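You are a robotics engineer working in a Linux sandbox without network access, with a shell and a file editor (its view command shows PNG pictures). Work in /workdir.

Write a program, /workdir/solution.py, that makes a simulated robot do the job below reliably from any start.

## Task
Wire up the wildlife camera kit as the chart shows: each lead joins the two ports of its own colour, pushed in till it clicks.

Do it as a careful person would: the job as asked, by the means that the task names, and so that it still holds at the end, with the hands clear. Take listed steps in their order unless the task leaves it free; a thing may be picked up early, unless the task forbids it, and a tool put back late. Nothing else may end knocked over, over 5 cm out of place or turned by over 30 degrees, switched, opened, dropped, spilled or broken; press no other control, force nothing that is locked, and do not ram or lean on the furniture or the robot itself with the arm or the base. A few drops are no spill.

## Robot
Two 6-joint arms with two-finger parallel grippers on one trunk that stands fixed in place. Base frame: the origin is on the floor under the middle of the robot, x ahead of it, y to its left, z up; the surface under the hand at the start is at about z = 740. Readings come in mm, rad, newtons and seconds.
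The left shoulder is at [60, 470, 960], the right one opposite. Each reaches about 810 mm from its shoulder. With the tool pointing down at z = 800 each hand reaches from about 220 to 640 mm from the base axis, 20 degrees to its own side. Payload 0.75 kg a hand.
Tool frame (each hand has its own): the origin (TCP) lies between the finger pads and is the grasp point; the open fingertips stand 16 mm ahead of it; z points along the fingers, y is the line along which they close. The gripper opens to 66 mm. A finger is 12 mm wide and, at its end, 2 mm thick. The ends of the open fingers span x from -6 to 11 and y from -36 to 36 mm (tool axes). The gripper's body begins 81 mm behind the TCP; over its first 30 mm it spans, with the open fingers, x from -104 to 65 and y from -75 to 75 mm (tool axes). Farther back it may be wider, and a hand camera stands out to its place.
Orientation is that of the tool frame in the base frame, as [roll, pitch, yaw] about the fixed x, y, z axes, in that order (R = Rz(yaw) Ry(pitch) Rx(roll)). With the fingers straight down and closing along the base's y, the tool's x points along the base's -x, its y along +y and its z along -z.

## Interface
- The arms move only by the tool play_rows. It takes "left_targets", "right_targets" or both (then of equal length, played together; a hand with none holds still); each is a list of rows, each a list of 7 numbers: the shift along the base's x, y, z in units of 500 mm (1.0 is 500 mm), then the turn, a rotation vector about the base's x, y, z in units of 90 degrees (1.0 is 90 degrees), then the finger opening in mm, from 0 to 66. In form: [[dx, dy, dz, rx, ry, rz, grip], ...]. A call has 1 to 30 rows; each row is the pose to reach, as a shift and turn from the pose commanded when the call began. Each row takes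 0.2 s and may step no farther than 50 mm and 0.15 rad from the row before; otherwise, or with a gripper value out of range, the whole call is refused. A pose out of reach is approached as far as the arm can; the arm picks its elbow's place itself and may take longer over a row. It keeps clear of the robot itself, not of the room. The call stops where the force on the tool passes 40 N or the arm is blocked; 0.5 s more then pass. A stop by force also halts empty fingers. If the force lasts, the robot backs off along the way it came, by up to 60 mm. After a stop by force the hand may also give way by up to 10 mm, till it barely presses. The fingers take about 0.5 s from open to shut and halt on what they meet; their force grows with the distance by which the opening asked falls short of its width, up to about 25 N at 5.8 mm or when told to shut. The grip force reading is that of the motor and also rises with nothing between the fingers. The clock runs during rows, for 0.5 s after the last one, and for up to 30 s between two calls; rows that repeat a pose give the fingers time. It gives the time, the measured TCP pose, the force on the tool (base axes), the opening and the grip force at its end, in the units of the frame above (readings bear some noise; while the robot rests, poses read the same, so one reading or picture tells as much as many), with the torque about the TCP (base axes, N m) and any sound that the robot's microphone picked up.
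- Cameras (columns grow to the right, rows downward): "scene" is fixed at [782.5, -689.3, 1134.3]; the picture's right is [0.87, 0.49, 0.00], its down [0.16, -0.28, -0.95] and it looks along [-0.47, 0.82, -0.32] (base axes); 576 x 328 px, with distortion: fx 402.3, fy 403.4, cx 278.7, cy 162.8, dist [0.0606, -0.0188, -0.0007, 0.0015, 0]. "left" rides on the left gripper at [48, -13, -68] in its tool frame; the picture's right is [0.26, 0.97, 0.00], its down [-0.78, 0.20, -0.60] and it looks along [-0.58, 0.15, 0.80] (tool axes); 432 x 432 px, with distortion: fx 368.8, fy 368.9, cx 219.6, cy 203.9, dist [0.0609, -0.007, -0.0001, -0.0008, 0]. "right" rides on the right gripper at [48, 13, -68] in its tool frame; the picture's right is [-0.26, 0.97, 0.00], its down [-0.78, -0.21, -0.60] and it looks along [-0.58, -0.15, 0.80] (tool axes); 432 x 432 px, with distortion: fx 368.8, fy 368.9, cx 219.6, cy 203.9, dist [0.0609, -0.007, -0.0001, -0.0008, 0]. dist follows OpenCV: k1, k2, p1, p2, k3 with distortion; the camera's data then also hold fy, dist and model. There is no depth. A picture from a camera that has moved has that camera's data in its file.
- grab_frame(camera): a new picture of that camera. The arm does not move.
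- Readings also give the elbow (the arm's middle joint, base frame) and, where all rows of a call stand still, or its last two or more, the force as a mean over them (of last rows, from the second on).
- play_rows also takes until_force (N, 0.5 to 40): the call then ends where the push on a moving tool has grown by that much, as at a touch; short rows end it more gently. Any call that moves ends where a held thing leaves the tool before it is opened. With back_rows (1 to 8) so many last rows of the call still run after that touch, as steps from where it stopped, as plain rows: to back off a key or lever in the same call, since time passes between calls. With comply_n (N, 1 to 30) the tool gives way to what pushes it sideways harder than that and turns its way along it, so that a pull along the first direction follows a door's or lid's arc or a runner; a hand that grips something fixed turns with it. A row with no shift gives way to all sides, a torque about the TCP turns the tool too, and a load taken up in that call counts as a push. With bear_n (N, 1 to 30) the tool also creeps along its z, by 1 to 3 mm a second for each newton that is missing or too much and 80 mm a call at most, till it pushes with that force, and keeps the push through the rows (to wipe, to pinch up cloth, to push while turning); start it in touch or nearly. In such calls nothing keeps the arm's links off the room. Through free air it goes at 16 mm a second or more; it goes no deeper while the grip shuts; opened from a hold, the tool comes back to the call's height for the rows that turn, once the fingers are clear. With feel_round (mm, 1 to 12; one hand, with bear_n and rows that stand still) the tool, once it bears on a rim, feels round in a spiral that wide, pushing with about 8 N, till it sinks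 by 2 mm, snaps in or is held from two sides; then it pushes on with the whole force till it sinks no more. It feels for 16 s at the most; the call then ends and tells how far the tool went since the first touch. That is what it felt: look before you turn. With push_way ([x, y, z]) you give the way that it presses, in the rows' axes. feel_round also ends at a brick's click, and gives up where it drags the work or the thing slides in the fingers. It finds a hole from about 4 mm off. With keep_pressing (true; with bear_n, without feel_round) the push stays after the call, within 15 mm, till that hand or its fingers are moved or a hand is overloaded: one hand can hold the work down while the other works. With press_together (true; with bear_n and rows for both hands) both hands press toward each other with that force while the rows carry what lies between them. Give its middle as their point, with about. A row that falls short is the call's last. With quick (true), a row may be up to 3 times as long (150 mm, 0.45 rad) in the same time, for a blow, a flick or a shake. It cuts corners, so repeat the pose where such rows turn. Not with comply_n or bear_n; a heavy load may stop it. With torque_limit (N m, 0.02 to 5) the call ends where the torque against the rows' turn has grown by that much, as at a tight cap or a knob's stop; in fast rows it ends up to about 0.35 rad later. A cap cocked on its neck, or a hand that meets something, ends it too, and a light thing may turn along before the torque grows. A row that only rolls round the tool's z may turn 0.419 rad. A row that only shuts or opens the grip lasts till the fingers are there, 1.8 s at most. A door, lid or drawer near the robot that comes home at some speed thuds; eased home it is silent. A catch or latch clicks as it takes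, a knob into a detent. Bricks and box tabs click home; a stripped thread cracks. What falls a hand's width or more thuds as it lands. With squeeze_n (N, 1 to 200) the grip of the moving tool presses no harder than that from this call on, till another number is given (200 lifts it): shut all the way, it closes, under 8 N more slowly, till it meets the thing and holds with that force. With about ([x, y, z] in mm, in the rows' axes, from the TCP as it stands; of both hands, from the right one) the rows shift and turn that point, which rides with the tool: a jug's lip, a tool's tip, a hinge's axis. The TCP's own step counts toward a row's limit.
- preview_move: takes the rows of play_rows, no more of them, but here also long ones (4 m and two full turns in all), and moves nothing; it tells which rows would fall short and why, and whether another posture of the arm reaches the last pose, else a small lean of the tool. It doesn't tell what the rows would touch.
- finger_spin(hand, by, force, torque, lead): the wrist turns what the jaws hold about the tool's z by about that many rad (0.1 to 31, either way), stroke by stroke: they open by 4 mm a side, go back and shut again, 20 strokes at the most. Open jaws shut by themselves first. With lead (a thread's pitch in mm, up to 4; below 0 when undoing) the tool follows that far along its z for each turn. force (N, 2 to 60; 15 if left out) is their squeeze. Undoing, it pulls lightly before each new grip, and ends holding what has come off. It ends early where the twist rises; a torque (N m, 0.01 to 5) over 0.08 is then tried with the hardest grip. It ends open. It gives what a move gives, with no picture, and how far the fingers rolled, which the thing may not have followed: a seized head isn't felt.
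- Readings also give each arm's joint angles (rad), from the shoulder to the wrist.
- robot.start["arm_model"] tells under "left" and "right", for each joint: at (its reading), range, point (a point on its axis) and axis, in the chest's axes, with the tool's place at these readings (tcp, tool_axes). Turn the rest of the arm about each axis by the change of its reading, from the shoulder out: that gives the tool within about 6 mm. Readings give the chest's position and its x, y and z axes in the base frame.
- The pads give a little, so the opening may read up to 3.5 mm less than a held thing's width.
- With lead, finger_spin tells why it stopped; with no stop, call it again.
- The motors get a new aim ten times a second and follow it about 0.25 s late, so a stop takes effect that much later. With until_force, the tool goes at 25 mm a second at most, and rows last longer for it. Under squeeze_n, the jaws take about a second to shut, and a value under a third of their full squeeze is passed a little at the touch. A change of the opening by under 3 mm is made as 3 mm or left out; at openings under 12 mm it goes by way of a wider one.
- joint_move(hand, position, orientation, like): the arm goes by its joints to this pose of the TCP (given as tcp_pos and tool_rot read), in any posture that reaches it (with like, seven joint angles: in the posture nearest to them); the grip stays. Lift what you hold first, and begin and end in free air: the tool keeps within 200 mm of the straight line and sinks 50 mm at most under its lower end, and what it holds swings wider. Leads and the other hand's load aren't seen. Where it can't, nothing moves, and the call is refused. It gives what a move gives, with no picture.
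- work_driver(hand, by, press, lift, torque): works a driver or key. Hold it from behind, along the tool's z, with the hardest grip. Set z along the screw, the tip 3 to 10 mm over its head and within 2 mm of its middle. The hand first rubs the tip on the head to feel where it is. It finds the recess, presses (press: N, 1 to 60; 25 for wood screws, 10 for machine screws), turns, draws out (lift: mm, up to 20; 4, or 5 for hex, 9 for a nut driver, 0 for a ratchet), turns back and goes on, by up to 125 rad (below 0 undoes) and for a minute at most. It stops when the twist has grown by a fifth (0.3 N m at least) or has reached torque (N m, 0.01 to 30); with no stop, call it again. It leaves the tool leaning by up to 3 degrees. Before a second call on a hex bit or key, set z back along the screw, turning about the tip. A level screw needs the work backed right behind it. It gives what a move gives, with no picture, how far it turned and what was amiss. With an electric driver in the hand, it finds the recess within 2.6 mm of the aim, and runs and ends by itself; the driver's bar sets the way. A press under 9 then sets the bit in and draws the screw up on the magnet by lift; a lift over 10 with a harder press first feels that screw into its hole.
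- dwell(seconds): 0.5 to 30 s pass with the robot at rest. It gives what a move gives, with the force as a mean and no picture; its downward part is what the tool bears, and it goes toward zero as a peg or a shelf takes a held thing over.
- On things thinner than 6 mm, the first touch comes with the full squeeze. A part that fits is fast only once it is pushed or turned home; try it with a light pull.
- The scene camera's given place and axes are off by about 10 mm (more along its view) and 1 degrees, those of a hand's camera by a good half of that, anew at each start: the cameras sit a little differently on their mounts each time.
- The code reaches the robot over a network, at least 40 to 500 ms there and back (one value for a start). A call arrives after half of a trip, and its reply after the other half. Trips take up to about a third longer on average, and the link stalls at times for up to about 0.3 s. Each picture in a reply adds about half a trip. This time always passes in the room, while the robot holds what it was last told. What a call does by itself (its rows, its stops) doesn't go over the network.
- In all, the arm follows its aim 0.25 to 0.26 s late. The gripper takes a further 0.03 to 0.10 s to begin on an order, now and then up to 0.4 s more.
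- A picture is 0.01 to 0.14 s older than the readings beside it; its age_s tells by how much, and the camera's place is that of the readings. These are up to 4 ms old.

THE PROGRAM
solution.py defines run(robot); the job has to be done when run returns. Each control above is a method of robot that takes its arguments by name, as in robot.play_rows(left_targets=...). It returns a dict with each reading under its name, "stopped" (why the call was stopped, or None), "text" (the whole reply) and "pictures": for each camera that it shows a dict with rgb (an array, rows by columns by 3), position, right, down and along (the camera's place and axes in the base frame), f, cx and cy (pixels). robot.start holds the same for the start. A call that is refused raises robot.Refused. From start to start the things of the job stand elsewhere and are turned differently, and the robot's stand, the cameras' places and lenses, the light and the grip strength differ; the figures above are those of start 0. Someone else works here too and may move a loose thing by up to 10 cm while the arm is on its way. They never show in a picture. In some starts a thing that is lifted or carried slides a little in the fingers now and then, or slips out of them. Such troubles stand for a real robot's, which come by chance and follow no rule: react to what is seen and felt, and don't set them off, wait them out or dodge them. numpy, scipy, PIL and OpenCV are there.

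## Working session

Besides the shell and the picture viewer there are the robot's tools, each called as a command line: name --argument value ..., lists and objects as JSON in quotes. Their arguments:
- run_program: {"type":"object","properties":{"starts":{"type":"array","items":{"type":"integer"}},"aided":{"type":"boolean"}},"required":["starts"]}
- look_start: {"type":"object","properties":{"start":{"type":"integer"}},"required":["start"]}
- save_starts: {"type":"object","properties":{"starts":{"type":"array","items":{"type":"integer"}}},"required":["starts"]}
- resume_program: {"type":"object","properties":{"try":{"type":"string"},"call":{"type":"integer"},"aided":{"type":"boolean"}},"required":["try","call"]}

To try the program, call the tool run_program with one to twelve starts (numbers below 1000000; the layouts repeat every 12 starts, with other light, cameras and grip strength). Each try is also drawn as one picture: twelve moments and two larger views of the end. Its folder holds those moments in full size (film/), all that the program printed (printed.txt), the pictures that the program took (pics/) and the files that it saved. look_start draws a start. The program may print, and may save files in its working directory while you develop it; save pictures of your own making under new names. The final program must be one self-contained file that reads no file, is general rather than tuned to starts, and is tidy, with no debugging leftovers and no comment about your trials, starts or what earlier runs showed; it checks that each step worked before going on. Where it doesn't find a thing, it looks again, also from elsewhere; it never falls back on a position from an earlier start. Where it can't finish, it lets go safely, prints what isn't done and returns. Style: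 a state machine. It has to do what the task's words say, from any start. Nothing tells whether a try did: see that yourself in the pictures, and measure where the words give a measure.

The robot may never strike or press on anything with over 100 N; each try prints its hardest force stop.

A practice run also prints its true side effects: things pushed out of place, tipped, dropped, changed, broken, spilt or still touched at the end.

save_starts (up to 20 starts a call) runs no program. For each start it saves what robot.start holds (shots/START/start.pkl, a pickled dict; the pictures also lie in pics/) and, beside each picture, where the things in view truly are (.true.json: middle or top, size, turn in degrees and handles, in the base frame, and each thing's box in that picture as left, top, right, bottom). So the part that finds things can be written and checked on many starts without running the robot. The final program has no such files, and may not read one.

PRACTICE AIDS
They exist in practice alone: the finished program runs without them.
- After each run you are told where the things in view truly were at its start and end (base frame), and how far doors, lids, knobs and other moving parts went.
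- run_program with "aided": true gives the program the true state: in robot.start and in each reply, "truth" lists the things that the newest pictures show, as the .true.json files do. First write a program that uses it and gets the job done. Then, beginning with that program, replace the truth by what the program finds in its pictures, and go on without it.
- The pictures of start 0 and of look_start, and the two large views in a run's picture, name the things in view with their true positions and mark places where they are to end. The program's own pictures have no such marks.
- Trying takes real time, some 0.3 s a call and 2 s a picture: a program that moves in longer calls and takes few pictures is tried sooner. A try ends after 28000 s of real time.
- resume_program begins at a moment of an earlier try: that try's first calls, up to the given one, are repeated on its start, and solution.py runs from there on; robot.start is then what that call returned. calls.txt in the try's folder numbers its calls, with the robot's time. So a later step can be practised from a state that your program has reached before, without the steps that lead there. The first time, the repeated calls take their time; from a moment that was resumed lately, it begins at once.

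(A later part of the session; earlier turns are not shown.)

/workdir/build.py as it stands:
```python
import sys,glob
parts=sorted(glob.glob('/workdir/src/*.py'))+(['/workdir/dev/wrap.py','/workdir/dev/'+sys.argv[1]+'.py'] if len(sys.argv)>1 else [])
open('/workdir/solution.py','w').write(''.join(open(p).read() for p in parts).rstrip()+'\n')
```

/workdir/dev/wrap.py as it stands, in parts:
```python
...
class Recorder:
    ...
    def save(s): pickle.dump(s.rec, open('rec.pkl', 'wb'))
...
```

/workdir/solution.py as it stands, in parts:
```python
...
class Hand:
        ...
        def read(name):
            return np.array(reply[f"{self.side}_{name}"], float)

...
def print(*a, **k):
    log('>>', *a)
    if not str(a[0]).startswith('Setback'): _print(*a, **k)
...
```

```bash
cd /workdir && cat src/20_vision.py
```

```text
# ------------------------------------------------------------------------------------ vision

HUES = {"yellow": (49, 9), "red": (2, 11), "blue": (219, 11), "green": (130, 26)}
LEAST_SATURATION = {"yellow": 0.48, "red": 0.55, "blue": 0.47, "green": 0.33}
SHEEN = 0.6  # pixels along the rim of a plug in which gloss hides its colour
CIRCLE = np.array([(0, math.cos(k * math.tau / 48), math.sin(k * math.tau / 48)) for k in range(48)])

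# Points of a model's outline, their outward normals in the picture, and the edges found there.
Edges = namedtuple("Edges", "points normals pixels")
Fit = namedtuple("Fit", "pose edges share rms spread")


def sample(image, pixels):
    pixels = np.asarray(pixels, np.float32)
    if not pixels.size:
        return np.zeros(pixels.shape[:-1])
    rows = pixels.reshape(-1, pixels.shape[-2], 2)
    values = cv2.remap(image, rows, None, cv2.INTER_LINEAR, borderMode=cv2.BORDER_REPLICATE)
    return values.reshape(pixels.shape[:-1])


class View:
    """An undistorted, white-balanced picture with the pose of its camera."""

    def __init__(self, picture):
        axes = squared_up(np.column_stack([picture[k] for k in ("right", "down", "along")]))
        self.pose = Pose(picture["position"], axes)
        self.focal = np.array([picture["f"], picture.get("fy", picture["f"])], float)
        self.centre = np.array([picture["cx"], picture["cy"]], float)
        lens = np.vstack([np.column_stack([np.diag(self.focal), self.centre]), UP])
        distortion = np.array(picture.get("dist", np.zeros(5)), float)
        rgb = cv2.undistort(np.ascontiguousarray(picture["rgb"][..., :3]), lens, distortion)
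        rgb = cv2.GaussianBlur(rgb.astype(np.float32), (0, 0), 0.8)
        top = rgb.max(2)
        grey = (top > 60) & (top < 240) & (top - rgb.min(2) < 0.3 * top)
        cast = np.median(rgb[grey], 0) if grey.sum() > 2000 else np.ones(3)
        self.rgb = (rgb * (cast.mean() / cast) ** 0.8).astype(np.float32)
        self.hsv = cv2.cvtColor(self.rgb / 255, cv2.COLOR_RGB2HSV)
        self.size = np.array(rgb.shape[1::-1])
        self.bloom = 0.25  # pixels by which a coloured patch looks too wide

    def project(self, points):
        local = self.pose.local(points)
        return local[..., :2] / np.maximum(local[..., 2:], 1e-3) * self.focal + self.centre

    def scale(self, points):
        """Pixels per mm at these points."""
        return self.focal[0] / np.maximum(self.pose.local(points)[..., 2], 1e-3)

    def at_height(self, pixels, z):
        """Where the rays through these pixels meet a level plane."""
        flat = (np.asarray(pixels, float) - self.centre) / self.focal
        rays = np.concatenate([flat, np.ones_like(flat[..., :1])], -1) @ self.pose.R.T
        return self.pose.p + rays * (z - self.pose.p[2]) / np.minimum(rays[..., 2:], -1e-3)

    def shows(self, pixels, margin=4):
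        return ((pixels > margin) & (pixels < self.size - 1 - margin)).all(-1)

    def shadow(self, points):
        """The part of the picture that a convex thing with these corners covers."""
        mask = np.zeros(self.size[::-1], np.float32)
        pixels = np.clip(self.project(points), -4000, 4000).astype(np.int32)
        return cv2.fillConvexPoly(mask, cv2.convexHull(pixels), 1)

    def mask(self, colour):
        hue, width = HUES[colour]
        h, s, v = cv2.split(self.hsv)
        near = np.abs((h - hue + 180) % 360 - 180) < width
        mask = (near & (s > LEAST_SATURATION[colour]) & (s * v > 0.09)).astype(np.float32)
        return cv2.morphologyEx(mask, cv2.MORPH_CLOSE, np.ones((3, 3), np.uint8))

    def others(self, colour):
        """The mask of all the leads' colours but this one."""
        return np.max([self.mask(other) for other in COLOURS if other != colour], 0)

    def strength(self, colour):
        """How much of the colour each pixel holds."""
        r, g, b = cv2.split(self.rgb)
        if colour == "yellow":
            amount = np.minimum(r, g) - b - np.maximum(2 * np.abs(0.9 * r - g) - 0.3 * r, 0)
        else:
            own, *others = {"red": (r, g, b), "green": (g, r, b), "blue": (b, r, g)}[colour]
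            amount = own - np.maximum(*others)
        return np.maximum(amount, 0)

    def patches(self, colour):
        """The mask, grown over the glossy parts next to it, which hold less of the colour."""
        mask, strength = self.mask(colour), self.strength(colour)
        peak = cv2.dilate(cv2.blur(strength * mask, (5, 5)), np.ones((61, 61)))
        return np.maximum(mask, (strength > 0.45 * peak) & (peak > 30))

    def misfit(self, points, edges):
        """Pixels by which points lie outside their edges, and the gradient of that by each point."""
        local = self.pose.local(points)
        lateral = edges.normals * self.focal / local[:, 2:]
        axial = -(lateral * local[:, :2]).sum(1) / local[:, 2]
        error = ((self.project(points) - edges.pixels) * edges.normals).sum(1) + self.bloom
        return error, np.column_stack([lateral, axial]) @ self.pose.R.T


def outward_normals(view, pose, points, tangents, outward):
    pixels = view.project(pose(points))
    along = view.project(pose(points + 0.1 * tangents)) - pixels
    normals = unit(along[:, ::-1] * [1, -1])
    away = view.project(pose(points + 0.1 * outward)) - pixels
    return normals * np.sign((normals * away).sum(1))[:, None]


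def ring_outline(view, pose):
    points = RING_RADIUS * CIRCLE
    return points, outward_normals(view, pose, points, np.cross([1, 0, 0], CIRCLE), CIRCLE)


def plug_outline(view, pose):
    """The silhouette of a plug's body, without the part that its boot and cable may cover."""
    eye = pose.local(view.pose.p)
    corners = grid(*[(-1, 1)] * 3) * (BODY - BODY_ROUNDING)
    pixels = view.project(pose(corners))
    hull = cv2.convexHull(pixels.astype(np.float32), returnPoints=False).ravel()
    starts, ends = corners[hull], corners[np.roll(hull, -1)]
    sides = unit(np.cross(starts - eye, ends - eye))
    sides *= np.sign((sides * starts).sum(1))[:, None]
    rows = list(zip(starts, unit(sides + np.roll(sides, 1, 0))))
    for a, b, side, length in zip(starts, ends, sides, distance(pixels[hull], pixels[np.roll(hull, -1)])):
        count = int(np.clip(length / 4, 1, 12))
        rows += [(a + (k + 0.5) / count * (b - a), side) for k in range(count)]
    cores, outward = np.array(rows).transpose(1, 0, 2)
    points = cores + (BODY_ROUNDING - SHEEN / view.scale(pose.p)) * outward
    sights = unit(points - eye)
    tail = grid(np.arange(-16, -45, -3), [0], [0])
    free = np.linalg.norm(np.cross(tail - eye, sights[:, None]), axis=2).min(1) > 5.2
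    return points[free], outward_normals(view, pose, points, np.cross(sights, outward), outward)[free]


def finger_outline(opening):
    """The outline function of the two fingertips as a hand's own camera sees them."""
    half = opening / 2
    lines = (([-1.3, half, 16], [-0.36, 0.1, -1], 30, [-1, -0.3, 0]),
             ([-1.3, half, 16], [1, 0, 0], 9, [0, -0.5, 1]),
             ([8.6, half + 2, 16], [0.2, 0.43, -1], 16, [1, 0.3, 0]))
    one = np.array([(np.add(start, np.multiply(t, way)), way, outward)
                    for start, way, length, outward in lines for t in np.linspace(1, length, 8)])
    points, tangents, outward = np.concatenate([one, one * [1, -1, 1]]).transpose(1, 0, 2)
    return lambda view, pose: (points, outward_normals(view, pose, points, tangents, outward))


def trace_edges(image, pixels, normals, reach):
    """Along each normal, the place where the image falls off, and whether there is one."""
    steps = np.arange(-reach - 3, reach + 3.01, 0.5)
    profile = sample(image, pixels[:, None] + steps[:, None] * normals[:, None])
    inner, outer, middles = profile[:, :-12], profile[:, 12:], steps[6:-6]
    fall = (profile[:, 4:-8] - profile[:, 8:-4]) * (1 - 0.4 * (middles / reach) ** 2)
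    fall *= (outer < 0.5 * inner) & (inner > 14)
    best = fall.argmax(1)
    window = np.take_along_axis(profile, best[:, None] + np.arange(13), 1)
    high, low = window[:, :3].mean(1, keepdims=True), window[:, -3:].mean(1, keepdims=True)
    filled = np.clip((window[:, 1:-1] - low) / np.maximum(high - low, 1), 0, 1).sum(1)
    return pixels + (middles[best] - 2.75 + 0.5 * filled)[:, None] * normals, fall.max(1) > 6


def align(view, edges, guess, sigmas, state, tolerance):
    """Refines the step from a guessed pose that lays the points on their edges."""
    prior = np.diag(np.asarray(sigmas, float) ** -2)
    for width in tolerance * np.array([2, 2, 1, 1, 1, 1]):
        pose = guess.stepped(state[:3], state[3:])
        points = pose(edges.points)
        error, gradient = view.misfit(points, edges)
        slope = np.hstack([gradient @ guess.R, np.cross(points - pose.p, gradient) @ guess.R])
        weighted = slope.T / (0.6 * (1 + (error / width) ** 2)) ** 2
        information = weighted @ slope + prior
        state = state - np.linalg.solve(information, weighted @ error + prior @ state)
    return state, error, np.sqrt(np.diag(np.linalg.inv(information)))


def fit_outline(view, image, outline, guess, sigmas, reaches=(10, 6, 3, 3), hidden=None, start=None):
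    """The pose near a guess (sigmas along its own axes) at which an outline fits the image."""
    state = np.zeros(6) if start is None else Pose().way_to(guess.inverse() @ start)
    for reach in reaches:
        pose = guess.stepped(state[:3], state[3:])
        points, normals = outline(view, pose)
        pixels = view.project(pose(points))
        visible = view.shows(pixels)
        if hidden is not None and len(points):
            visible &= sample(hidden, pixels) < 0.5
        if visible.sum() < 6:
            return None
        found, good = trace_edges(image, pixels, normals, reach)
        good &= visible & view.shows(found)
        if good.sum() < 6:
            return None
        edges = Edges(points[good], normals[good], found[good])
        state, error, spread = align(view, edges, guess, sigmas, state, max(0.7, reach / 3))
    close = np.abs(error) < 1.3
    if close.sum() < 6:
        return None
    return Fit(guess.stepped(state[:3], state[3:]), Edges(*(part[close] for part in edges)),
               close.sum() / visible.sum(), math.sqrt(np.mean(error[close] ** 2)), spread)


def best_shift(view, image, outline, guess, shifts, gap, hidden=None):
    """The most contrast across an outline at any of these shifts, and the guess so shifted."""
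    points, normals = outline(view, guess)
    pixels = view.project(guess(shifts[:, None] + points))
    contrast = sample(image, pixels - gap * normals) - sample(image, pixels + gap * normals)
    visible = view.shows(pixels, 6) & (True if hidden is None else sample(hidden, pixels) < 0.5)
    contrast = (contrast * visible).mean(1)
    return contrast.max(), guess.stepped(shifts[contrast.argmax()])


def find_rings(view, colour):
    """The middles of all whole port rings of one colour."""
    mask, strength, middles = view.mask(colour).astype(np.uint8), view.strength(colour), []
    for contour in cv2.findContours(mask, cv2.RETR_EXTERNAL, cv2.CHAIN_APPROX_NONE)[0]:
        if len(contour) < 24 or not view.shows(contour[:, 0], 2).all():
            continue
        centre, sizes, _ = cv2.fitEllipse(contour)
        minor, major = sorted(size + 1 for size in sizes)
        area = cv2.contourArea(contour) + 0.55 * len(contour)
        middle = view.at_height(centre, PORT_Z)
        if (minor < 0.3 * major or abs(area / (math.pi * minor * major / 4) - 1) > 0.08
                or not 0.75 < major / 2 / view.scale(middle) / RING_RADIUS < 1.3):
            continue
        around = grid(*[np.linspace(-1, 1, 7)] * 2) * minor
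        hole, ring = (sample(strength, centre + share * around) for share in (0.08, 0.28))
        if hole.min() < 0.8 * np.median(ring):
            middles.append(middle)
    return middles


def ridges(view, mask):
    """The middles of the patches and stripes in a mask, taken to lie on the table, and their radii."""
    depth = cv2.distanceTransform(mask.astype(np.uint8), cv2.DIST_L2, 5)
    rows, columns = np.nonzero((depth >= cv2.dilate(depth, np.ones((5, 5))) - 0.2) & (depth > 1))
    spots = view.at_height(np.column_stack([columns, rows]), LYING_Z)
    scales = view.scale(spots)
    sharp = scales > 0.6
    return spots[sharp], (depth[rows, columns] / scales)[sharp]


def find_plugs(view, colour, plausible):
    """Fits of the plugs of one colour that lie at plausible places on the table, the best first."""
    mask, strength, tried, fits = view.mask(colour), view.strength(colour), [], []
    spots, radii = ridges(view, mask)
    for k in np.argsort(-radii):
        spot, scale = spots[k], view.scale(spots[k])
        if not 4.6 < radii[k] < 14 or any(distance(spot, t) < 12 for t in tried) or not plausible(spot):
            continue
        tried.append(spot)
        shifts = grid(np.arange(-15, 16, 2.5), (-2, 0, 2), [0])
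        guesses = [Pose(spot, level(yaw)) for yaw in np.radians(np.arange(0, 360, 12))]
        contrast, guess = max((best_shift(view, mask, plug_outline, guess, shifts, 1.8 * scale)
                               for guess in guesses), key=lambda pair: pair[0])
        if contrast < 0.4:
            continue
        tail, grown = grid(np.arange(20, 36, 3), [0], [-1]), cv2.dilate(mask, np.ones((3, 3)))
        ahead, behind = (sample(grown, view.project(guess(tail * [sign, 1, 1]))).mean() for sign in (1, -1))
        if ahead > behind:
            guess = guess.stepped([0, 0, 0], [0, 0, math.pi])
        fit = fit_outline(view, strength, plug_outline, guess, [8, 8, 2, 0.05, 0.06, 0.15],
                          (max(3, 4 * scale), max(3, 2 * scale), 3))
        if (fit and fit.share > 0.6 and abs(ahead - behind) > 0.3 and abs(fit.pose.p[2] - LYING_Z - 2) < 10
                and view.shows(view.project(fit.pose(grid((-13, 13), [0], [0])))).all()):
            fits.append(fit)
    fits.sort(key=lambda fit: -fit.share)
    return [fit for k, fit in enumerate(fits)
            if all(distance(fit.pose.p, better.pose.p) > 13 for better in fits[:k])]


def find_cable(view, colour, plugs):
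    """Points that have a lead's colour but are not on these plugs, taken to lie on the table."""
    mask = view.mask(colour)
    for plug in plugs:
        mask *= 1 - view.shadow(plug(grid(*[(-1, 1)] * 3) * (BODY + 2)))
    points = view.at_height(2 * np.argwhere(mask[::2, ::2])[:, ::-1], CABLE_Z)
    return points[view.scale(points) > 0.6]


def crossings(view):
    """For each pair of leads, the area in which the first one is seen to lie across the second."""
    masks = {colour: view.mask(colour) for colour in COLOURS}
    disc = cv2.getStructuringElement(cv2.MORPH_ELLIPSE, (31, 31))
    gaps = {colour: cv2.morphologyEx(cv2.dilate(mask, np.ones((3, 3))), cv2.MORPH_CLOSE, disc)
            - cv2.dilate(mask, np.ones((3, 3))) for colour, mask in masks.items()}
    return Counter({(upper, lower): (masks[upper] * gaps[lower]).sum()
                    for upper, lower in itertools.permutations(COLOURS, 2)})


def follow_cable(points, plug):
    """Frames along the cable behind a plug, x toward it, each with the length of lead up to it."""
    here, length = plug.stepped([-22, 0, 0]).at_height(CABLE_Z), 22.0
    while length < 260:
        x, y, _ = here.local(points).T
        step, bend = np.hypot(x, y), np.abs(np.arctan2(y, -x))
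        ahead = (step > 10) & (step < 28) & (bend < 1.0)
        if not ahead.any():
            return
        spot = points[ahead][np.argmin((step / 12 + 2 * bend)[ahead])]
        for _ in range(2):
            spot = points[distance(points, spot) < 4.5].mean(0)
        here, length = pointing(spot, here.p), length + max(5, distance(spot, here.p))
        yield here, length


def track_cable(view, colour, guess):
    """The frame of a stretch of cable near a guess, or None."""
    mask, lines = view.mask(colour), grid((0, -5, 5), np.arange(-9, 10, 1.5), [0])[:, [1, 0, 2]]
    frames = [guess.stepped([0, y, 0], [0, 0, yaw])
              for y, yaw in grid(np.arange(-12, 12.1, 0.5), np.arange(-4, 5) / 10)]
    filled = sample(mask, np.array([view.project(frame(lines)) for frame in frames]))
    middle, *flanks = filled.reshape(len(frames), 3, -1).mean(2).T
    contrast = middle - np.maximum(*flanks)
    if contrast.max() < 0.6:
        return None
    best = frames[contrast.argmax()]
    steps = [best.way_to(frame) for frame, value in zip(frames, contrast)
             if value > contrast.max() - 0.1 and distance(frame.p, best.p) < 5]
    return best.moved(*np.mean(steps, 0).reshape(2, 3))


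def track_plug(view, colour, guess, hidden, sigmas, shifts=NO_POINTS, turns=NO_POINTS):
    """The fit of a plug near a guess, or None. It is also sought at these shifts and turns."""
    patches, strength, scale, best = view.patches(colour), view.strength(colour), view.scale(guess.p), None
    hidden = hidden + cv2.dilate(view.others(colour), np.ones((7, 7)))
    turned = [guess.stepped([0, 0, 0], rotation) for rotation in [np.zeros(3), *turns] if len(shifts)]
    starts = [best_shift(view, patches, plug_outline, pose, shifts, 1.5 * scale, hidden) for pose in turned]
    starts[1:] = sorted(starts[1:], key=lambda pair: -pair[0])[:2]
    for start in [start for _, start in starts] + [guess]:
        fit = fit_outline(view, strength, plug_outline, guess, sigmas,
                          (max(3, 2.5 * scale), max(3, 1.5 * scale), 3, 3), hidden, start)
        if fit and len(fit.edges.points) >= 10 and fit.share > 0.55:
            best = better(best, fit, 0.04)
        if best and best.share > 0.92:
            break
    return best


def better(fit, rival, lead):
    """The first fit, unless the rival's outline matches better by this lead."""
    return rival if rival and (not fit or rival.share > fit.share + lead) else fit


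def track_ring(view, colour, guess, sigma, hidden):
    """The pose of a partly hidden port near a guess, or None."""
    shifts = grid([0], *[np.linspace(-3, 3, 13) * sigma] * 2)
    _, start = best_shift(view, view.mask(colour), ring_outline, guess, shifts, 4, hidden)
    fit = fit_outline(view, view.strength(colour), ring_outline, guess, [sigma] * 3 + [0.001, 0.01, 0.01],
                      (8, 5, 3, 3), hidden, start)
    return Pose(fit.pose.p, guess.R) if fit and fit.share > 0.6 and len(fit.edges.points) >= 10 else None


def is_snagged(view, colour, plug):
    """Whether another lead shows on the pin of a plug or on the front of its body."""
    front = view.shadow(plug(grid((8, BODY[0] + PIN[colour]), (-6, 6), (2, 8))))
    return (front * view.others(colour)).sum() > 5 * view.scale(plug.p) ** 2


def finger_shadows(view, opening):
    """What each finger hides in a view of its own hand, the one nearer to the camera first."""
    half = opening / 2
    finger = np.concatenate([grid((-2, 9), (half - 0.3, half + 2), [16.5]),
                             grid((-24, 20), (half + 5, half + 27), [-45])])
    near = math.copysign(1, view.hand.mount.p[1])
    return [view.shadow(view.tool(finger * [1, sign, 1])) for sign in (near, -near)]


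def ring_shadow(view, port):
    """Where the ring of a port lies in a view: there a plug has no outline."""
    rim = port((RING_RADIUS + 1.5) * CIRCLE)
    return view.shadow(rim) * (view.pose.local(rim)[:, 2].min() > 20)


def plug_points(colour):
    """The corners of a plug's body and the tip of its pin."""
    return np.concatenate([grid(*[(-1, 1)] * 3) * BODY, grid([BODY[0] + PIN[colour]], (-2, 2), (-2, 2))])
```

```bash
cd /workdir && python3 build.py && cp solution.py /tmp/final_v2.py && rm -rf /tmp/src_v7 && cp -r src /tmp/src_v7 && python3 -m py_compile solution.py && wc -l solution.py && awk 'length>110' solution.py | wc -l; grep -n -i "open(\|pickle\|truth\|debug\|print(\|trial\|start [0-9]\|layout" solution.py; python3 -m pyflakes solution.py 2>&1 | head; python3 - <<'E'
import ast,re
src=open('/workdir/solution.py').read(); t=ast.parse(src)
names=set()
for n in ast.walk(t):
    if isinstance(n,(ast.FunctionDef,ast.ClassDef)): names.add(n.name)
for n in t.body:
    if isinstance(n,ast.Assign):
        for x in ast.walk(n.targets[0]):
            if isinstance(x,ast.Name): names.add(x.id)
print([n for n in names if len(re.findall(r'\b'+n+r'\b',src))<2])
E
```

```text
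2235 solution.py
0
1594:                print(f"Setback in {state.__name__}: {trouble}")
2230:                print(f"Not done: the {colour} lead is not plugged in at both ends.")
python3.13: No module named pyflakes
['__call__', 'run', '__matmul__']
```

run_program --starts '[120,121,122,123,124,125,126,127,128,129,130,131]'

```text
start 120: the program ran to its end; ended at 854 s after 541 calls; force stops 0; side effects: none; picture: runs/051_start120/film.png
truly, at the start (base frame, mm): blue lead middle [337.0, -89.0, 744.0]; blue plug middle [224.0, 20.0, 747.0], turned -47.0 degrees; blue plug middle [450.0, -197.0, 747.0], turned -44.0 degrees; yellow lead middle [371.0, -44.0, 743.0]; yellow plug middle [228.0, 116.0, 747.0], turned -55.0 degrees; yellow plug middle [515.0, -204.0, 747.0], turned -48.0 degrees; red lead middle [365.0, 113.0, 744.0]; red plug middle [258.0, 239.0, 747.0], turned -53.0 degrees; red plug middle [474.0, -10.0, 747.0], turned -56.0 degrees; green lead middle [497.0, 3.0, 743.0]; green plug middle [363.0, 161.0, 747.0], turned -58.0 degrees; green plug middle [638.0, -149.0, 747.0], turned -50.0 degrees; wiring chart middle [641.0, 300.0, 873.0], turned -34.0 degrees
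truly, at the end (base frame, mm): blue lead middle [451.0, -43.0, 766.0]; blue plug middle [452.0, 66.0, 776.0], turned -107.0 degrees; blue plug middle [563.0, -45.0, 776.0], turned -67.0 degrees; yellow lead middle [244.0, 140.0, 757.0]; yellow plug middle [229.0, 300.0, 776.0], turned 135.0 degrees; yellow plug middle [393.0, 137.0, 776.0], turned -42.0 degrees; red lead middle [310.0, 98.0, 763.0]; red plug middle [318.0, 212.0, 776.0], turned 134.0 degrees; red plug middle [426.0, 105.0, 776.0], turned -43.0 degrees; green lead middle [506.0, -119.0, 756.0]; green plug middle [485.0, 34.0, 776.0], turned 127.0 degrees; green plug middle [652.0, -133.0, 776.0], turned -118.0 degrees
Setback in take_up: the left hand cannot reach its goal

start 121: the program ran to its end; ended at 751 s after 460 calls; force stops 0; side effects: none; picture: runs/051_start121/film.png
truly, at the start (base frame, mm): blue lead middle [355.0, -93.0, 744.0]; blue plug middle [243.0, 18.0, 747.0], turned -48.0 degrees; blue plug middle [466.0, -203.0, 747.0], turned -45.0 degrees; yellow lead middle [438.0, -96.0, 743.0]; yellow plug middle [285.0, 55.0, 747.0], turned -51.0 degrees; yellow plug middle [591.0, -247.0, 747.0], turned -45.0 degrees; red lead middle [391.0, 5.0, 744.0]; red plug middle [275.0, 123.0, 747.0], turned -44.0 degrees; red plug middle [507.0, -112.0, 747.0], turned -49.0 degrees; green lead middle [415.0, 66.0, 743.0]; green plug middle [262.0, 204.0, 747.0], turned -49.0 degrees; green plug middle [569.0, -73.0, 747.0], turned -46.0 degrees
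truly, at the end (base frame, mm): blue lead middle [450.0, -43.0, 767.0]; blue plug middle [452.0, 66.0, 776.0], turned -155.0 degrees; blue plug middle [563.0, -45.0, 776.0], turned -63.0 degrees; yellow lead middle [245.0, 140.0, 757.0]; yellow plug middle [230.0, 300.0, 776.0], turned 135.0 degrees; yellow plug middle [392.0, 136.0, 776.0], turned -45.0 degrees; red lead middle [309.0, 98.0, 763.0]; red plug middle [318.0, 211.0, 776.0], turned 135.0 degrees; red plug middle [426.0, 105.0, 776.0], turned -46.0 degrees; green lead middle [502.0, -118.0, 757.0]; green plug middle [484.0, 33.0, 776.0], turned 125.0 degrees; green plug middle [651.0, -134.0, 776.0], turned -146.0 degrees

start 122: the program ran to its end; ended at 795 s after 511 calls; force stops 1, the hardest at 40 N; side effects: none; picture: runs/051_start122/film.png
truly, at the start (base frame, mm): blue lead middle [361.0, -27.0, 744.0]; blue plug middle [250.0, 84.0, 747.0], turned -49.0 degrees; blue plug middle [472.0, -138.0, 747.0], turned -45.0 degrees; yellow lead middle [317.0, 149.0, 743.0]; yellow plug middle [211.0, 333.0, 747.0], turned -66.0 degrees; yellow plug middle [424.0, -36.0, 747.0], turned -65.0 degrees; red lead middle [349.0, 106.0, 746.0]; red plug middle [218.0, 206.0, 747.0], turned -83.0 degrees; red plug middle [483.0, 9.0, 747.0], turned -49.0 degrees; green lead middle [389.0, 91.0, 743.0]; green plug middle [254.0, 240.0, 748.0], turned -33.0 degrees; green plug middle [515.0, -66.0, 747.0], turned -53.0 degrees
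truly, at the end (base frame, mm): blue lead middle [451.0, 28.0, 763.0]; blue plug middle [452.0, 137.0, 775.0], turned 130.0 degrees; blue plug middle [563.0, 26.0, 776.0], turned 144.0 degrees; yellow lead middle [245.0, 212.0, 757.0]; yellow plug middle [229.0, 370.0, 776.0], turned 135.0 degrees; yellow plug middle [393.0, 207.0, 776.0], turned -37.0 degrees; red lead middle [310.0, 169.0, 765.0]; red plug middle [318.0, 283.0, 776.0], turned 132.0 degrees; red plug middle [426.0, 175.0, 776.0], turned 136.0 degrees; green lead middle [500.0, -41.0, 756.0]; green plug middle [485.0, 104.0, 776.0], turned 47.0 degrees; green plug middle [652.0, -62.0, 776.0], turned -77.0 degrees

start 123: the program ran to its end; ended at 833 s after 517 calls; force stops 0; side effects: none; picture: runs/051_start123/film.png
truly, at the start (base frame, mm): blue lead middle [309.0, 36.0, 744.0]; blue plug middle [424.0, 142.0, 747.0], turned -141.0 degrees; yellow lead middle [465.0, 12.0, 744.0]; yellow plug middle [596.0, 182.0, 747.0], turned -134.0 degrees; yellow plug middle [337.0, -160.0, 748.0], turned -129.0 degrees; red lead middle [332.0, -45.0, 744.0]; red plug middle [456.0, 64.0, 747.0], turned -137.0 degrees; green lead middle [382.0, -88.0, 743.0]; green plug middle [529.0, 55.0, 747.0], turned -139.0 degrees; green plug middle [231.0, -227.0, 747.0], turned -138.0 degrees; wiring chart middle [608.0, -397.0, 873.0], turned -141.0 degrees
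truly, at the end (base frame, mm): blue lead middle [310.0, -98.0, 766.0]; blue plug middle [420.0, -99.0, 776.0], turned 157.0 degrees; blue plug middle [309.0, -210.0, 776.0], turned 46.0 degrees; yellow lead middle [504.0, 118.0, 757.0]; yellow plug middle [654.0, 124.0, 776.0], turned -10.0 degrees; yellow plug middle [490.0, -39.0, 776.0], turned 47.0 degrees; red lead middle [451.0, 44.0, 769.0]; red plug middle [566.0, 35.0, 776.0], turned 45.0 degrees; red plug middle [457.0, -71.0, 776.0], turned 45.0 degrees; green lead middle [239.0, -147.0, 757.0]; green plug middle [387.0, -131.0, 776.0], turned 35.0 degrees; green plug middle [220.0, -298.0, 776.0], turned 45.0 degrees; wiring chart middle [608.0, -397.0, 873.0], turned -141.0 degrees

start 124: the program ran to its end; ended at 758 s after 475 calls; force stops 1, the hardest at 40 N; side effects: none; picture: runs/051_start124/film.png
truly, at the start (base frame, mm): blue lead middle [276.0, -60.0, 744.0]; blue plug middle [279.0, 97.0, 747.0], turned -95.0 degrees; blue plug middle [272.0, -217.0, 747.0], turned -91.0 degrees; yellow lead middle [388.0, 69.0, 744.0]; yellow plug middle [342.0, 279.0, 747.0], turned -110.0 degrees; yellow plug middle [439.0, -139.0, 748.0], turned -73.0 degrees; red lead middle [372.0, -124.0, 744.0]; red plug middle [370.0, 41.0, 747.0], turned -88.0 degrees; red plug middle [374.0, -289.0, 747.0], turned -93.0 degrees; green lead middle [414.0, -73.0, 743.0]; green plug middle [404.0, 132.0, 747.0], turned -85.0 degrees; green plug middle [415.0, -279.0, 747.0], turned -94.0 degrees; wiring chart middle [763.0, 8.0, 873.0], turned -71.0 degrees
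truly, at the end (base frame, mm): blue lead middle [388.0, -149.0, 766.0]; blue plug middle [467.0, -73.0, 776.0], turned -149.0 degrees; blue plug middle [465.0, -230.0, 776.0], turned -95.0 degrees; yellow lead middle [372.0, 131.0, 757.0]; yellow plug middle [475.0, 250.0, 776.0], turned 88.0 degrees; yellow plug middle [474.0, 19.0, 776.0], turned 91.0 degrees; red lead middle [388.0, 51.0, 766.0]; red plug middle [475.0, 125.0, 776.0], turned -88.0 degrees; red plug middle [475.0, -27.0, 776.0], turned -91.0 degrees; green lead middle [373.0, -239.0, 758.0]; green plug middle [467.0, -119.0, 776.0], turned 92.0 degrees; green plug middle [467.0, -355.0, 776.0], turned 91.0 degrees

start 125: the program ran to its end; ended at 683 s after 460 calls; force stops 0; side effects: none; picture: runs/051_start125/film.png
truly, at the start (base frame, mm): blue lead middle [260.0, -36.0, 744.0]; blue plug middle [260.0, 121.0, 747.0], turned -93.0 degrees; blue plug middle [260.0, -193.0, 747.0], turned -90.0 degrees; yellow lead middle [305.0, 30.0, 743.0]; yellow plug middle [340.0, -182.0, 747.0], turned -80.0 degrees; red lead middle [377.0, -50.0, 744.0]; red plug middle [377.0, 115.0, 747.0], turned -89.0 degrees; red plug middle [377.0, -215.0, 747.0], turned -94.0 degrees; green lead middle [429.0, -28.0, 743.0]; green plug middle [415.0, 178.0, 747.0], turned -93.0 degrees; green plug middle [443.0, -235.0, 747.0], turned -90.0 degrees
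truly, at the end (base frame, mm): blue lead middle [387.0, -149.0, 767.0]; blue plug middle [466.0, -73.0, 776.0], turned -106.0 degrees; blue plug middle [467.0, -230.0, 776.0], turned -93.0 degrees; yellow lead middle [371.0, 132.0, 757.0]; yellow plug middle [474.0, 250.0, 776.0], turned -88.0 degrees; yellow plug middle [474.0, 19.0, 776.0], turned 96.0 degrees; red lead middle [388.0, 51.0, 763.0]; red plug middle [475.0, 125.0, 776.0], turned -87.0 degrees; red plug middle [475.0, -27.0, 776.0], turned 89.0 degrees; green lead middle [373.0, -237.0, 757.0]; green plug middle [466.0, -119.0, 776.0], turned 94.0 degrees; green plug middle [467.0, -355.0, 776.0], turned -96.0 degrees

start 126: the program ran to its end; ended at 777 s after 481 calls; force stops 0; side effects: none; picture: runs/051_start126/film.png
truly, at the start (base frame, mm): blue lead middle [272.0, -62.0, 744.0]; blue plug middle [274.0, 95.0, 747.0], turned -94.0 degrees; blue plug middle [269.0, -219.0, 747.0], turned -91.0 degrees; yellow lead middle [302.0, 116.0, 743.0]; yellow plug middle [278.0, 330.0, 747.0], turned -90.0 degrees; yellow plug middle [327.0, -97.0, 747.0], turned -84.0 degrees; red lead middle [450.0, 54.0, 744.0]; red plug middle [450.0, 219.0, 747.0], turned -89.0 degrees; red plug middle [449.0, -111.0, 747.0], turned -93.0 degrees; green lead middle [402.0, 38.0, 743.0]; green plug middle [407.0, 245.0, 747.0], turned -98.0 degrees; green plug middle [397.0, -169.0, 747.0], turned -95.0 degrees
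truly, at the end (base frame, mm): blue lead middle [388.0, -50.0, 766.0]; blue plug middle [467.0, 27.0, 776.0], turned -94.0 degrees; blue plug middle [466.0, -130.0, 776.0], turned -96.0 degrees; yellow lead middle [372.0, 232.0, 758.0]; yellow plug middle [475.0, 350.0, 776.0], turned -88.0 degrees; yellow plug middle [474.0, 119.0, 776.0], turned -82.0 degrees; red lead middle [388.0, 152.0, 762.0]; red plug middle [475.0, 225.0, 776.0], turned -86.0 degrees; red plug middle [474.0, 73.0, 776.0], turned -97.0 degrees; green lead middle [372.0, -141.0, 757.0]; green plug middle [466.0, -19.0, 776.0], turned -100.0 degrees; green plug middle [466.0, -255.0, 776.0], turned 151.0 degrees

start 127: the program ran to its end; ended at 873 s after 484 calls; force stops 0; side effects: none; picture: runs/051_start127/film.png
truly, at the start (base frame, mm): blue lead middle [318.0, -77.0, 744.0]; blue plug middle [204.0, 31.0, 747.0], turned -47.0 degrees; blue plug middle [432.0, -185.0, 747.0], turned -43.0 degrees; yellow lead middle [373.0, -76.0, 743.0]; yellow plug middle [227.0, 81.0, 747.0], turned -53.0 degrees; yellow plug middle [520.0, -233.0, 747.0], turned -47.0 degrees; red lead middle [361.0, 8.0, 744.0]; red plug middle [241.0, 121.0, 747.0], turned -38.0 degrees; red plug middle [476.0, -110.0, 747.0], turned -47.0 degrees; green lead middle [435.0, -14.0, 743.0]; green plug middle [316.0, 157.0, 747.0], turned 125.0 degrees; green plug middle [550.0, -187.0, 747.0], turned 109.0 degrees
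truly, at the end (base frame, mm): blue lead middle [450.0, -43.0, 766.0]; blue plug middle [452.0, 67.0, 776.0], turned 100.0 degrees; blue plug middle [563.0, -45.0, 776.0], turned -46.0 degrees; yellow lead middle [246.0, 139.0, 757.0]; yellow plug middle [229.0, 300.0, 776.0], turned 135.0 degrees; yellow plug middle [393.0, 137.0, 776.0], turned -45.0 degrees; red lead middle [310.0, 97.0, 762.0]; red plug middle [317.0, 211.0, 776.0], turned -43.0 degrees; red plug middle [425.0, 104.0, 776.0], turned 36.0 degrees; green lead middle [507.0, -119.0, 756.0]; green plug middle [485.0, 34.0, 776.0], turned 89.0 degrees; green plug middle [652.0, -133.0, 776.0], turned -65.0 degrees; wiring chart middle [613.0, 373.0, 873.0], turned -40.0 degrees

start 128: the program ran to its end; ended at 874 s after 469 calls; force stops 0; side effects: none; picture: runs/051_start128/film.png
truly, at the start (base frame, mm): blue lead middle [377.0, -103.0, 744.0]; blue plug middle [260.0, 2.0, 747.0], turned -45.0 degrees; blue plug middle [494.0, -208.0, 747.0], turned -42.0 degrees; yellow lead middle [404.0, -65.0, 743.0]; yellow plug middle [255.0, 90.0, 747.0], turned -53.0 degrees; yellow plug middle [553.0, -220.0, 747.0], turned -47.0 degrees; red lead middle [378.0, 20.0, 744.0]; red plug middle [261.0, 137.0, 747.0], turned -44.0 degrees; red plug middle [494.0, -97.0, 747.0], turned -48.0 degrees; green lead middle [367.0, 95.0, 743.0]; green plug middle [207.0, 226.0, 747.0], turned -46.0 degrees; green plug middle [527.0, -36.0, 747.0], turned -43.0 degrees
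truly, at the end (base frame, mm): blue lead middle [487.0, -79.0, 766.0]; blue plug middle [488.0, 31.0, 776.0], turned -175.0 degrees; blue plug middle [599.0, -80.0, 776.0], turned -59.0 degrees; yellow lead middle [278.0, 105.0, 758.0]; yellow plug middle [265.0, 265.0, 776.0], turned -43.0 degrees; yellow plug middle [428.0, 101.0, 776.0], turned 74.0 degrees; red lead middle [343.0, 64.0, 763.0]; red plug middle [353.0, 176.0, 776.0], turned 133.0 degrees; red plug middle [461.0, 69.0, 776.0], turned -47.0 degrees; green lead middle [538.0, -153.0, 757.0]; green plug middle [520.0, -1.0, 776.0], turned 96.0 degrees; green plug middle [686.0, -169.0, 776.0], turned 136.0 degrees

start 129: the program ran to its end; ended at 633 s after 433 calls; force stops 0; side effects: none; picture: runs/051_start129/film.png
truly, at the start (base frame, mm): blue lead middle [267.0, 36.0, 744.0]; blue plug middle [265.0, 193.0, 747.0], turned -93.0 degrees; blue plug middle [269.0, -121.0, 747.0], turned -89.0 degrees; yellow lead middle [319.0, -125.0, 743.0]; yellow plug middle [309.0, 90.0, 747.0], turned -94.0 degrees; yellow plug middle [329.0, -340.0, 747.0], turned -88.0 degrees; red lead middle [391.0, 70.0, 744.0]; red plug middle [401.0, 235.0, 747.0], turned -92.0 degrees; red plug middle [381.0, -94.0, 747.0], turned -97.0 degrees; green lead middle [432.0, -174.0, 743.0]; green plug middle [443.0, 33.0, 747.0], turned -100.0 degrees; green plug middle [421.0, -381.0, 747.0], turned -97.0 degrees
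truly, at the end (base frame, mm): blue lead middle [388.0, -149.0, 767.0]; blue plug middle [467.0, -73.0, 776.0], turned 101.0 degrees; blue plug middle [466.0, -230.0, 776.0], turned -165.0 degrees; yellow lead middle [372.0, 132.0, 758.0]; yellow plug middle [475.0, 250.0, 776.0], turned -88.0 degrees; yellow plug middle [475.0, 19.0, 776.0], turned 90.0 degrees; red lead middle [388.0, 52.0, 762.0]; red plug middle [475.0, 125.0, 776.0], turned -87.0 degrees; red plug middle [474.0, -27.0, 776.0], turned -92.0 degrees; green lead middle [372.0, -239.0, 757.0]; green plug middle [466.0, -119.0, 776.0], turned -86.0 degrees; green plug middle [467.0, -355.0, 776.0], turned -100.0 degrees

start 130: the program ran to its end; ended at 783 s after 504 calls; force stops 1, the hardest at 40 N; side effects: none; picture: runs/051_start130/film.png
truly, at the start (base frame, mm): blue lead middle [387.0, -132.0, 744.0]; blue plug middle [268.0, -30.0, 747.0], turned -44.0 degrees; blue plug middle [505.0, -235.0, 747.0], turned -41.0 degrees; yellow lead middle [307.0, 87.0, 743.0]; yellow plug middle [201.0, 268.0, 747.0], turned -63.0 degrees; yellow plug middle [407.0, -99.0, 747.0], turned -66.0 degrees; red lead middle [347.0, 51.0, 745.0]; red plug middle [228.0, 165.0, 747.0], turned -65.0 degrees; red plug middle [455.0, -72.0, 747.0], turned -17.0 degrees; green lead middle [436.0, 12.0, 743.0]; green plug middle [313.0, 179.0, 747.0], turned -60.0 degrees; green plug middle [559.0, -154.0, 747.0], turned -57.0 degrees; wiring chart middle [687.0, 309.0, 873.0], turned -44.0 degrees
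truly, at the end (base frame, mm): blue lead middle [451.0, -44.0, 766.0]; blue plug middle [452.0, 66.0, 776.0], turned -43.0 degrees; blue plug middle [563.0, -45.0, 776.0], turned -2.0 degrees; yellow lead middle [245.0, 140.0, 758.0]; yellow plug middle [229.0, 300.0, 776.0], turned 135.0 degrees; yellow plug middle [393.0, 137.0, 776.0], turned -39.0 degrees; red lead middle [309.0, 99.0, 763.0]; red plug middle [318.0, 212.0, 776.0], turned 135.0 degrees; red plug middle [426.0, 105.0, 776.0], turned -49.0 degrees; green lead middle [503.0, -118.0, 757.0]; green plug middle [484.0, 33.0, 776.0], turned 63.0 degrees; green plug middle [651.0, -133.0, 776.0], turned 121.0 degrees

start 131: the program ran to its end; ended at 786 s after 462 calls; force stops 0; side effects: none; picture: runs/051_start131/film.png
truly, at the start (base frame, mm): blue lead middle [247.0, -131.0, 744.0]; blue plug middle [253.0, 26.0, 747.0], turned -96.0 degrees; blue plug middle [242.0, -287.0, 747.0], turned -92.0 degrees; yellow lead middle [281.0, -50.0, 743.0]; yellow plug middle [276.0, 165.0, 747.0], turned -95.0 degrees; yellow plug middle [286.0, -265.0, 747.0], turned -89.0 degrees; red lead middle [325.0, -269.0, 744.0]; red plug middle [323.0, -104.0, 747.0], turned -88.0 degrees; red plug middle [327.0, -434.0, 747.0], turned -93.0 degrees; green lead middle [404.0, -153.0, 743.0]; green plug middle [405.0, 54.0, 747.0], turned -97.0 degrees; green plug middle [404.0, -360.0, 747.0], turned -94.0 degrees; wiring chart middle [749.0, -60.0, 873.0], turned -75.0 degrees
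truly, at the end (base frame, mm): blue lead middle [338.0, -249.0, 768.0]; blue plug middle [417.0, -173.0, 776.0], turned 78.0 degrees; blue plug middle [417.0, -330.0, 776.0], turned 97.0 degrees; yellow lead middle [322.0, 32.0, 758.0]; yellow plug middle [424.0, 150.0, 776.0], turned 89.0 degrees; yellow plug middle [425.0, -81.0, 776.0], turned -90.0 degrees; red lead middle [338.0, -49.0, 763.0]; red plug middle [425.0, 25.0, 776.0], turned -88.0 degrees; red plug middle [424.0, -127.0, 776.0], turned -91.0 degrees; green lead middle [322.0, -338.0, 760.0]; green plug middle [417.0, -219.0, 776.0], turned -90.0 degrees; green plug middle [417.0, -455.0, 776.0], turned -90.0 degrees
```

```bash
cd /workdir; ls runs/051_start120; for d in runs/051_start1*; do echo "$d snaps $(grep -c -i 'snap' $d/calls.txt) thud $(grep -c -i 'thud' $d/calls.txt) printed: $(cat $d/printed.txt | tr '\n' '|')"; done; for s in 122 124 130; do echo == $s; grep -n -B2 -A4 -i "stopped" runs/051_start$s/calls.txt | cut -c1-230; done; cat dev/last.py
```

```text
calls.txt
film
film.png
pics
printed.txt
solution.py
runs/051_start120 snaps 0 thud 0 printed: Setback in take_up: the left hand cannot reach its goal|
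runs/051_start121 snaps 0 thud 0 printed: 
runs/051_start122 snaps 0 thud 0 printed: 
runs/051_start123 snaps 0 thud 0 printed: 
runs/051_start124 snaps 0 thud 0 printed: 
runs/051_start125 snaps 0 thud 0 printed: 
runs/051_start126 snaps 0 thud 0 printed: 
runs/051_start127 snaps 0 thud 0 printed: 
runs/051_start128 snaps 0 thud 0 printed: 
runs/051_start129 snaps 0 thud 0 printed: 
runs/051_start130 snaps 0 thud 0 printed: 
runs/051_start131 snaps 0 thud 0 printed: 
== 122
== 124
== 130
import sys,glob,cv2,numpy as np
rows=[]
n=int(sys.argv[1]); size=int(sys.argv[2])
for r in sys.argv[3:]:
    calls=[l.split() for l in open(f'/workdir/runs/{r}/calls.txt')]
    fs=sorted(glob.glob(f'/workdir/runs/{r}/pics/*.png'))[-n:]
    ims=[cv2.resize(cv2.imread(f),(size,size),interpolation=cv2.INTER_AREA) for f in fs]
    for im,f in zip(ims,fs): cv2.putText(im,r[-8:]+' '+f.split('/')[-1][:-4],(3,12),0,.4,(255,255,255),1)
    per=max(1,1600//size)
    while len(ims)%per: ims.append(np.zeros_like(ims[0]))
    rows+=[np.hstack(ims[k:k+per]) for k in range(0,len(ims),per)]
cv2.imwrite('/tmp/a.png',np.vstack(rows))
```

```bash
cd /workdir && head -5 runs/051_start122/calls.txt | cut -c1-200; for s in 122 124 130; do echo == $s; awk '{print NF}' runs/051_start$s/calls.txt | sort | uniq -c; grep -v "^[0-9]* *[0-9.]* *s\?:\? *\(play_rows\|grab_frame\|joint_move\)$" runs/051_start$s/calls.txt | head -5 | cut -c1-200; done; ls runs/051_start120/film; ls runs/051_start120/pics | head
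```

```text
1 1.3 s joint_move
2 1.4 s grab_frame
3 3.3 s joint_move
4 3.4 s grab_frame
5 4.7 s joint_move
== 122
    511 4
== 124
    475 4
== 130
    504 4
00_0s.png
01_31s.png
02_55s.png
03_119s.png
04_156s.png
05_195s.png
06_243s.png
07_303s.png
08_396s.png
09_541s.png
10_697s.png
11_854s.png
000_left.json
000_left.png
000_right.json
000_right.png
000_scene.json
000_scene.png
002_left.json
002_left.png
004_right.json
004_right.png
```

```bash
cd /workdir && python3 - <<'E'
from PIL import Image,ImageDraw
import glob
W=Image.new('RGB',(4*480,3*274))
for k,d in enumerate(sorted(glob.glob('runs/051_start1*'))):
    im=Image.open(d+'/film.png').crop((0,618,640,983)).resize((480,274),Image.LANCZOS)
    fs=sorted(glob.glob(d+'/film/*'))
    ImageDraw.Draw(im).text((3,3),d[-3:],fill=(255,0,255)); W.paste(im,((k%4)*480,(k//4)*274))
W.save('/tmp/ends.png')
E
```

```text
(no output)
```

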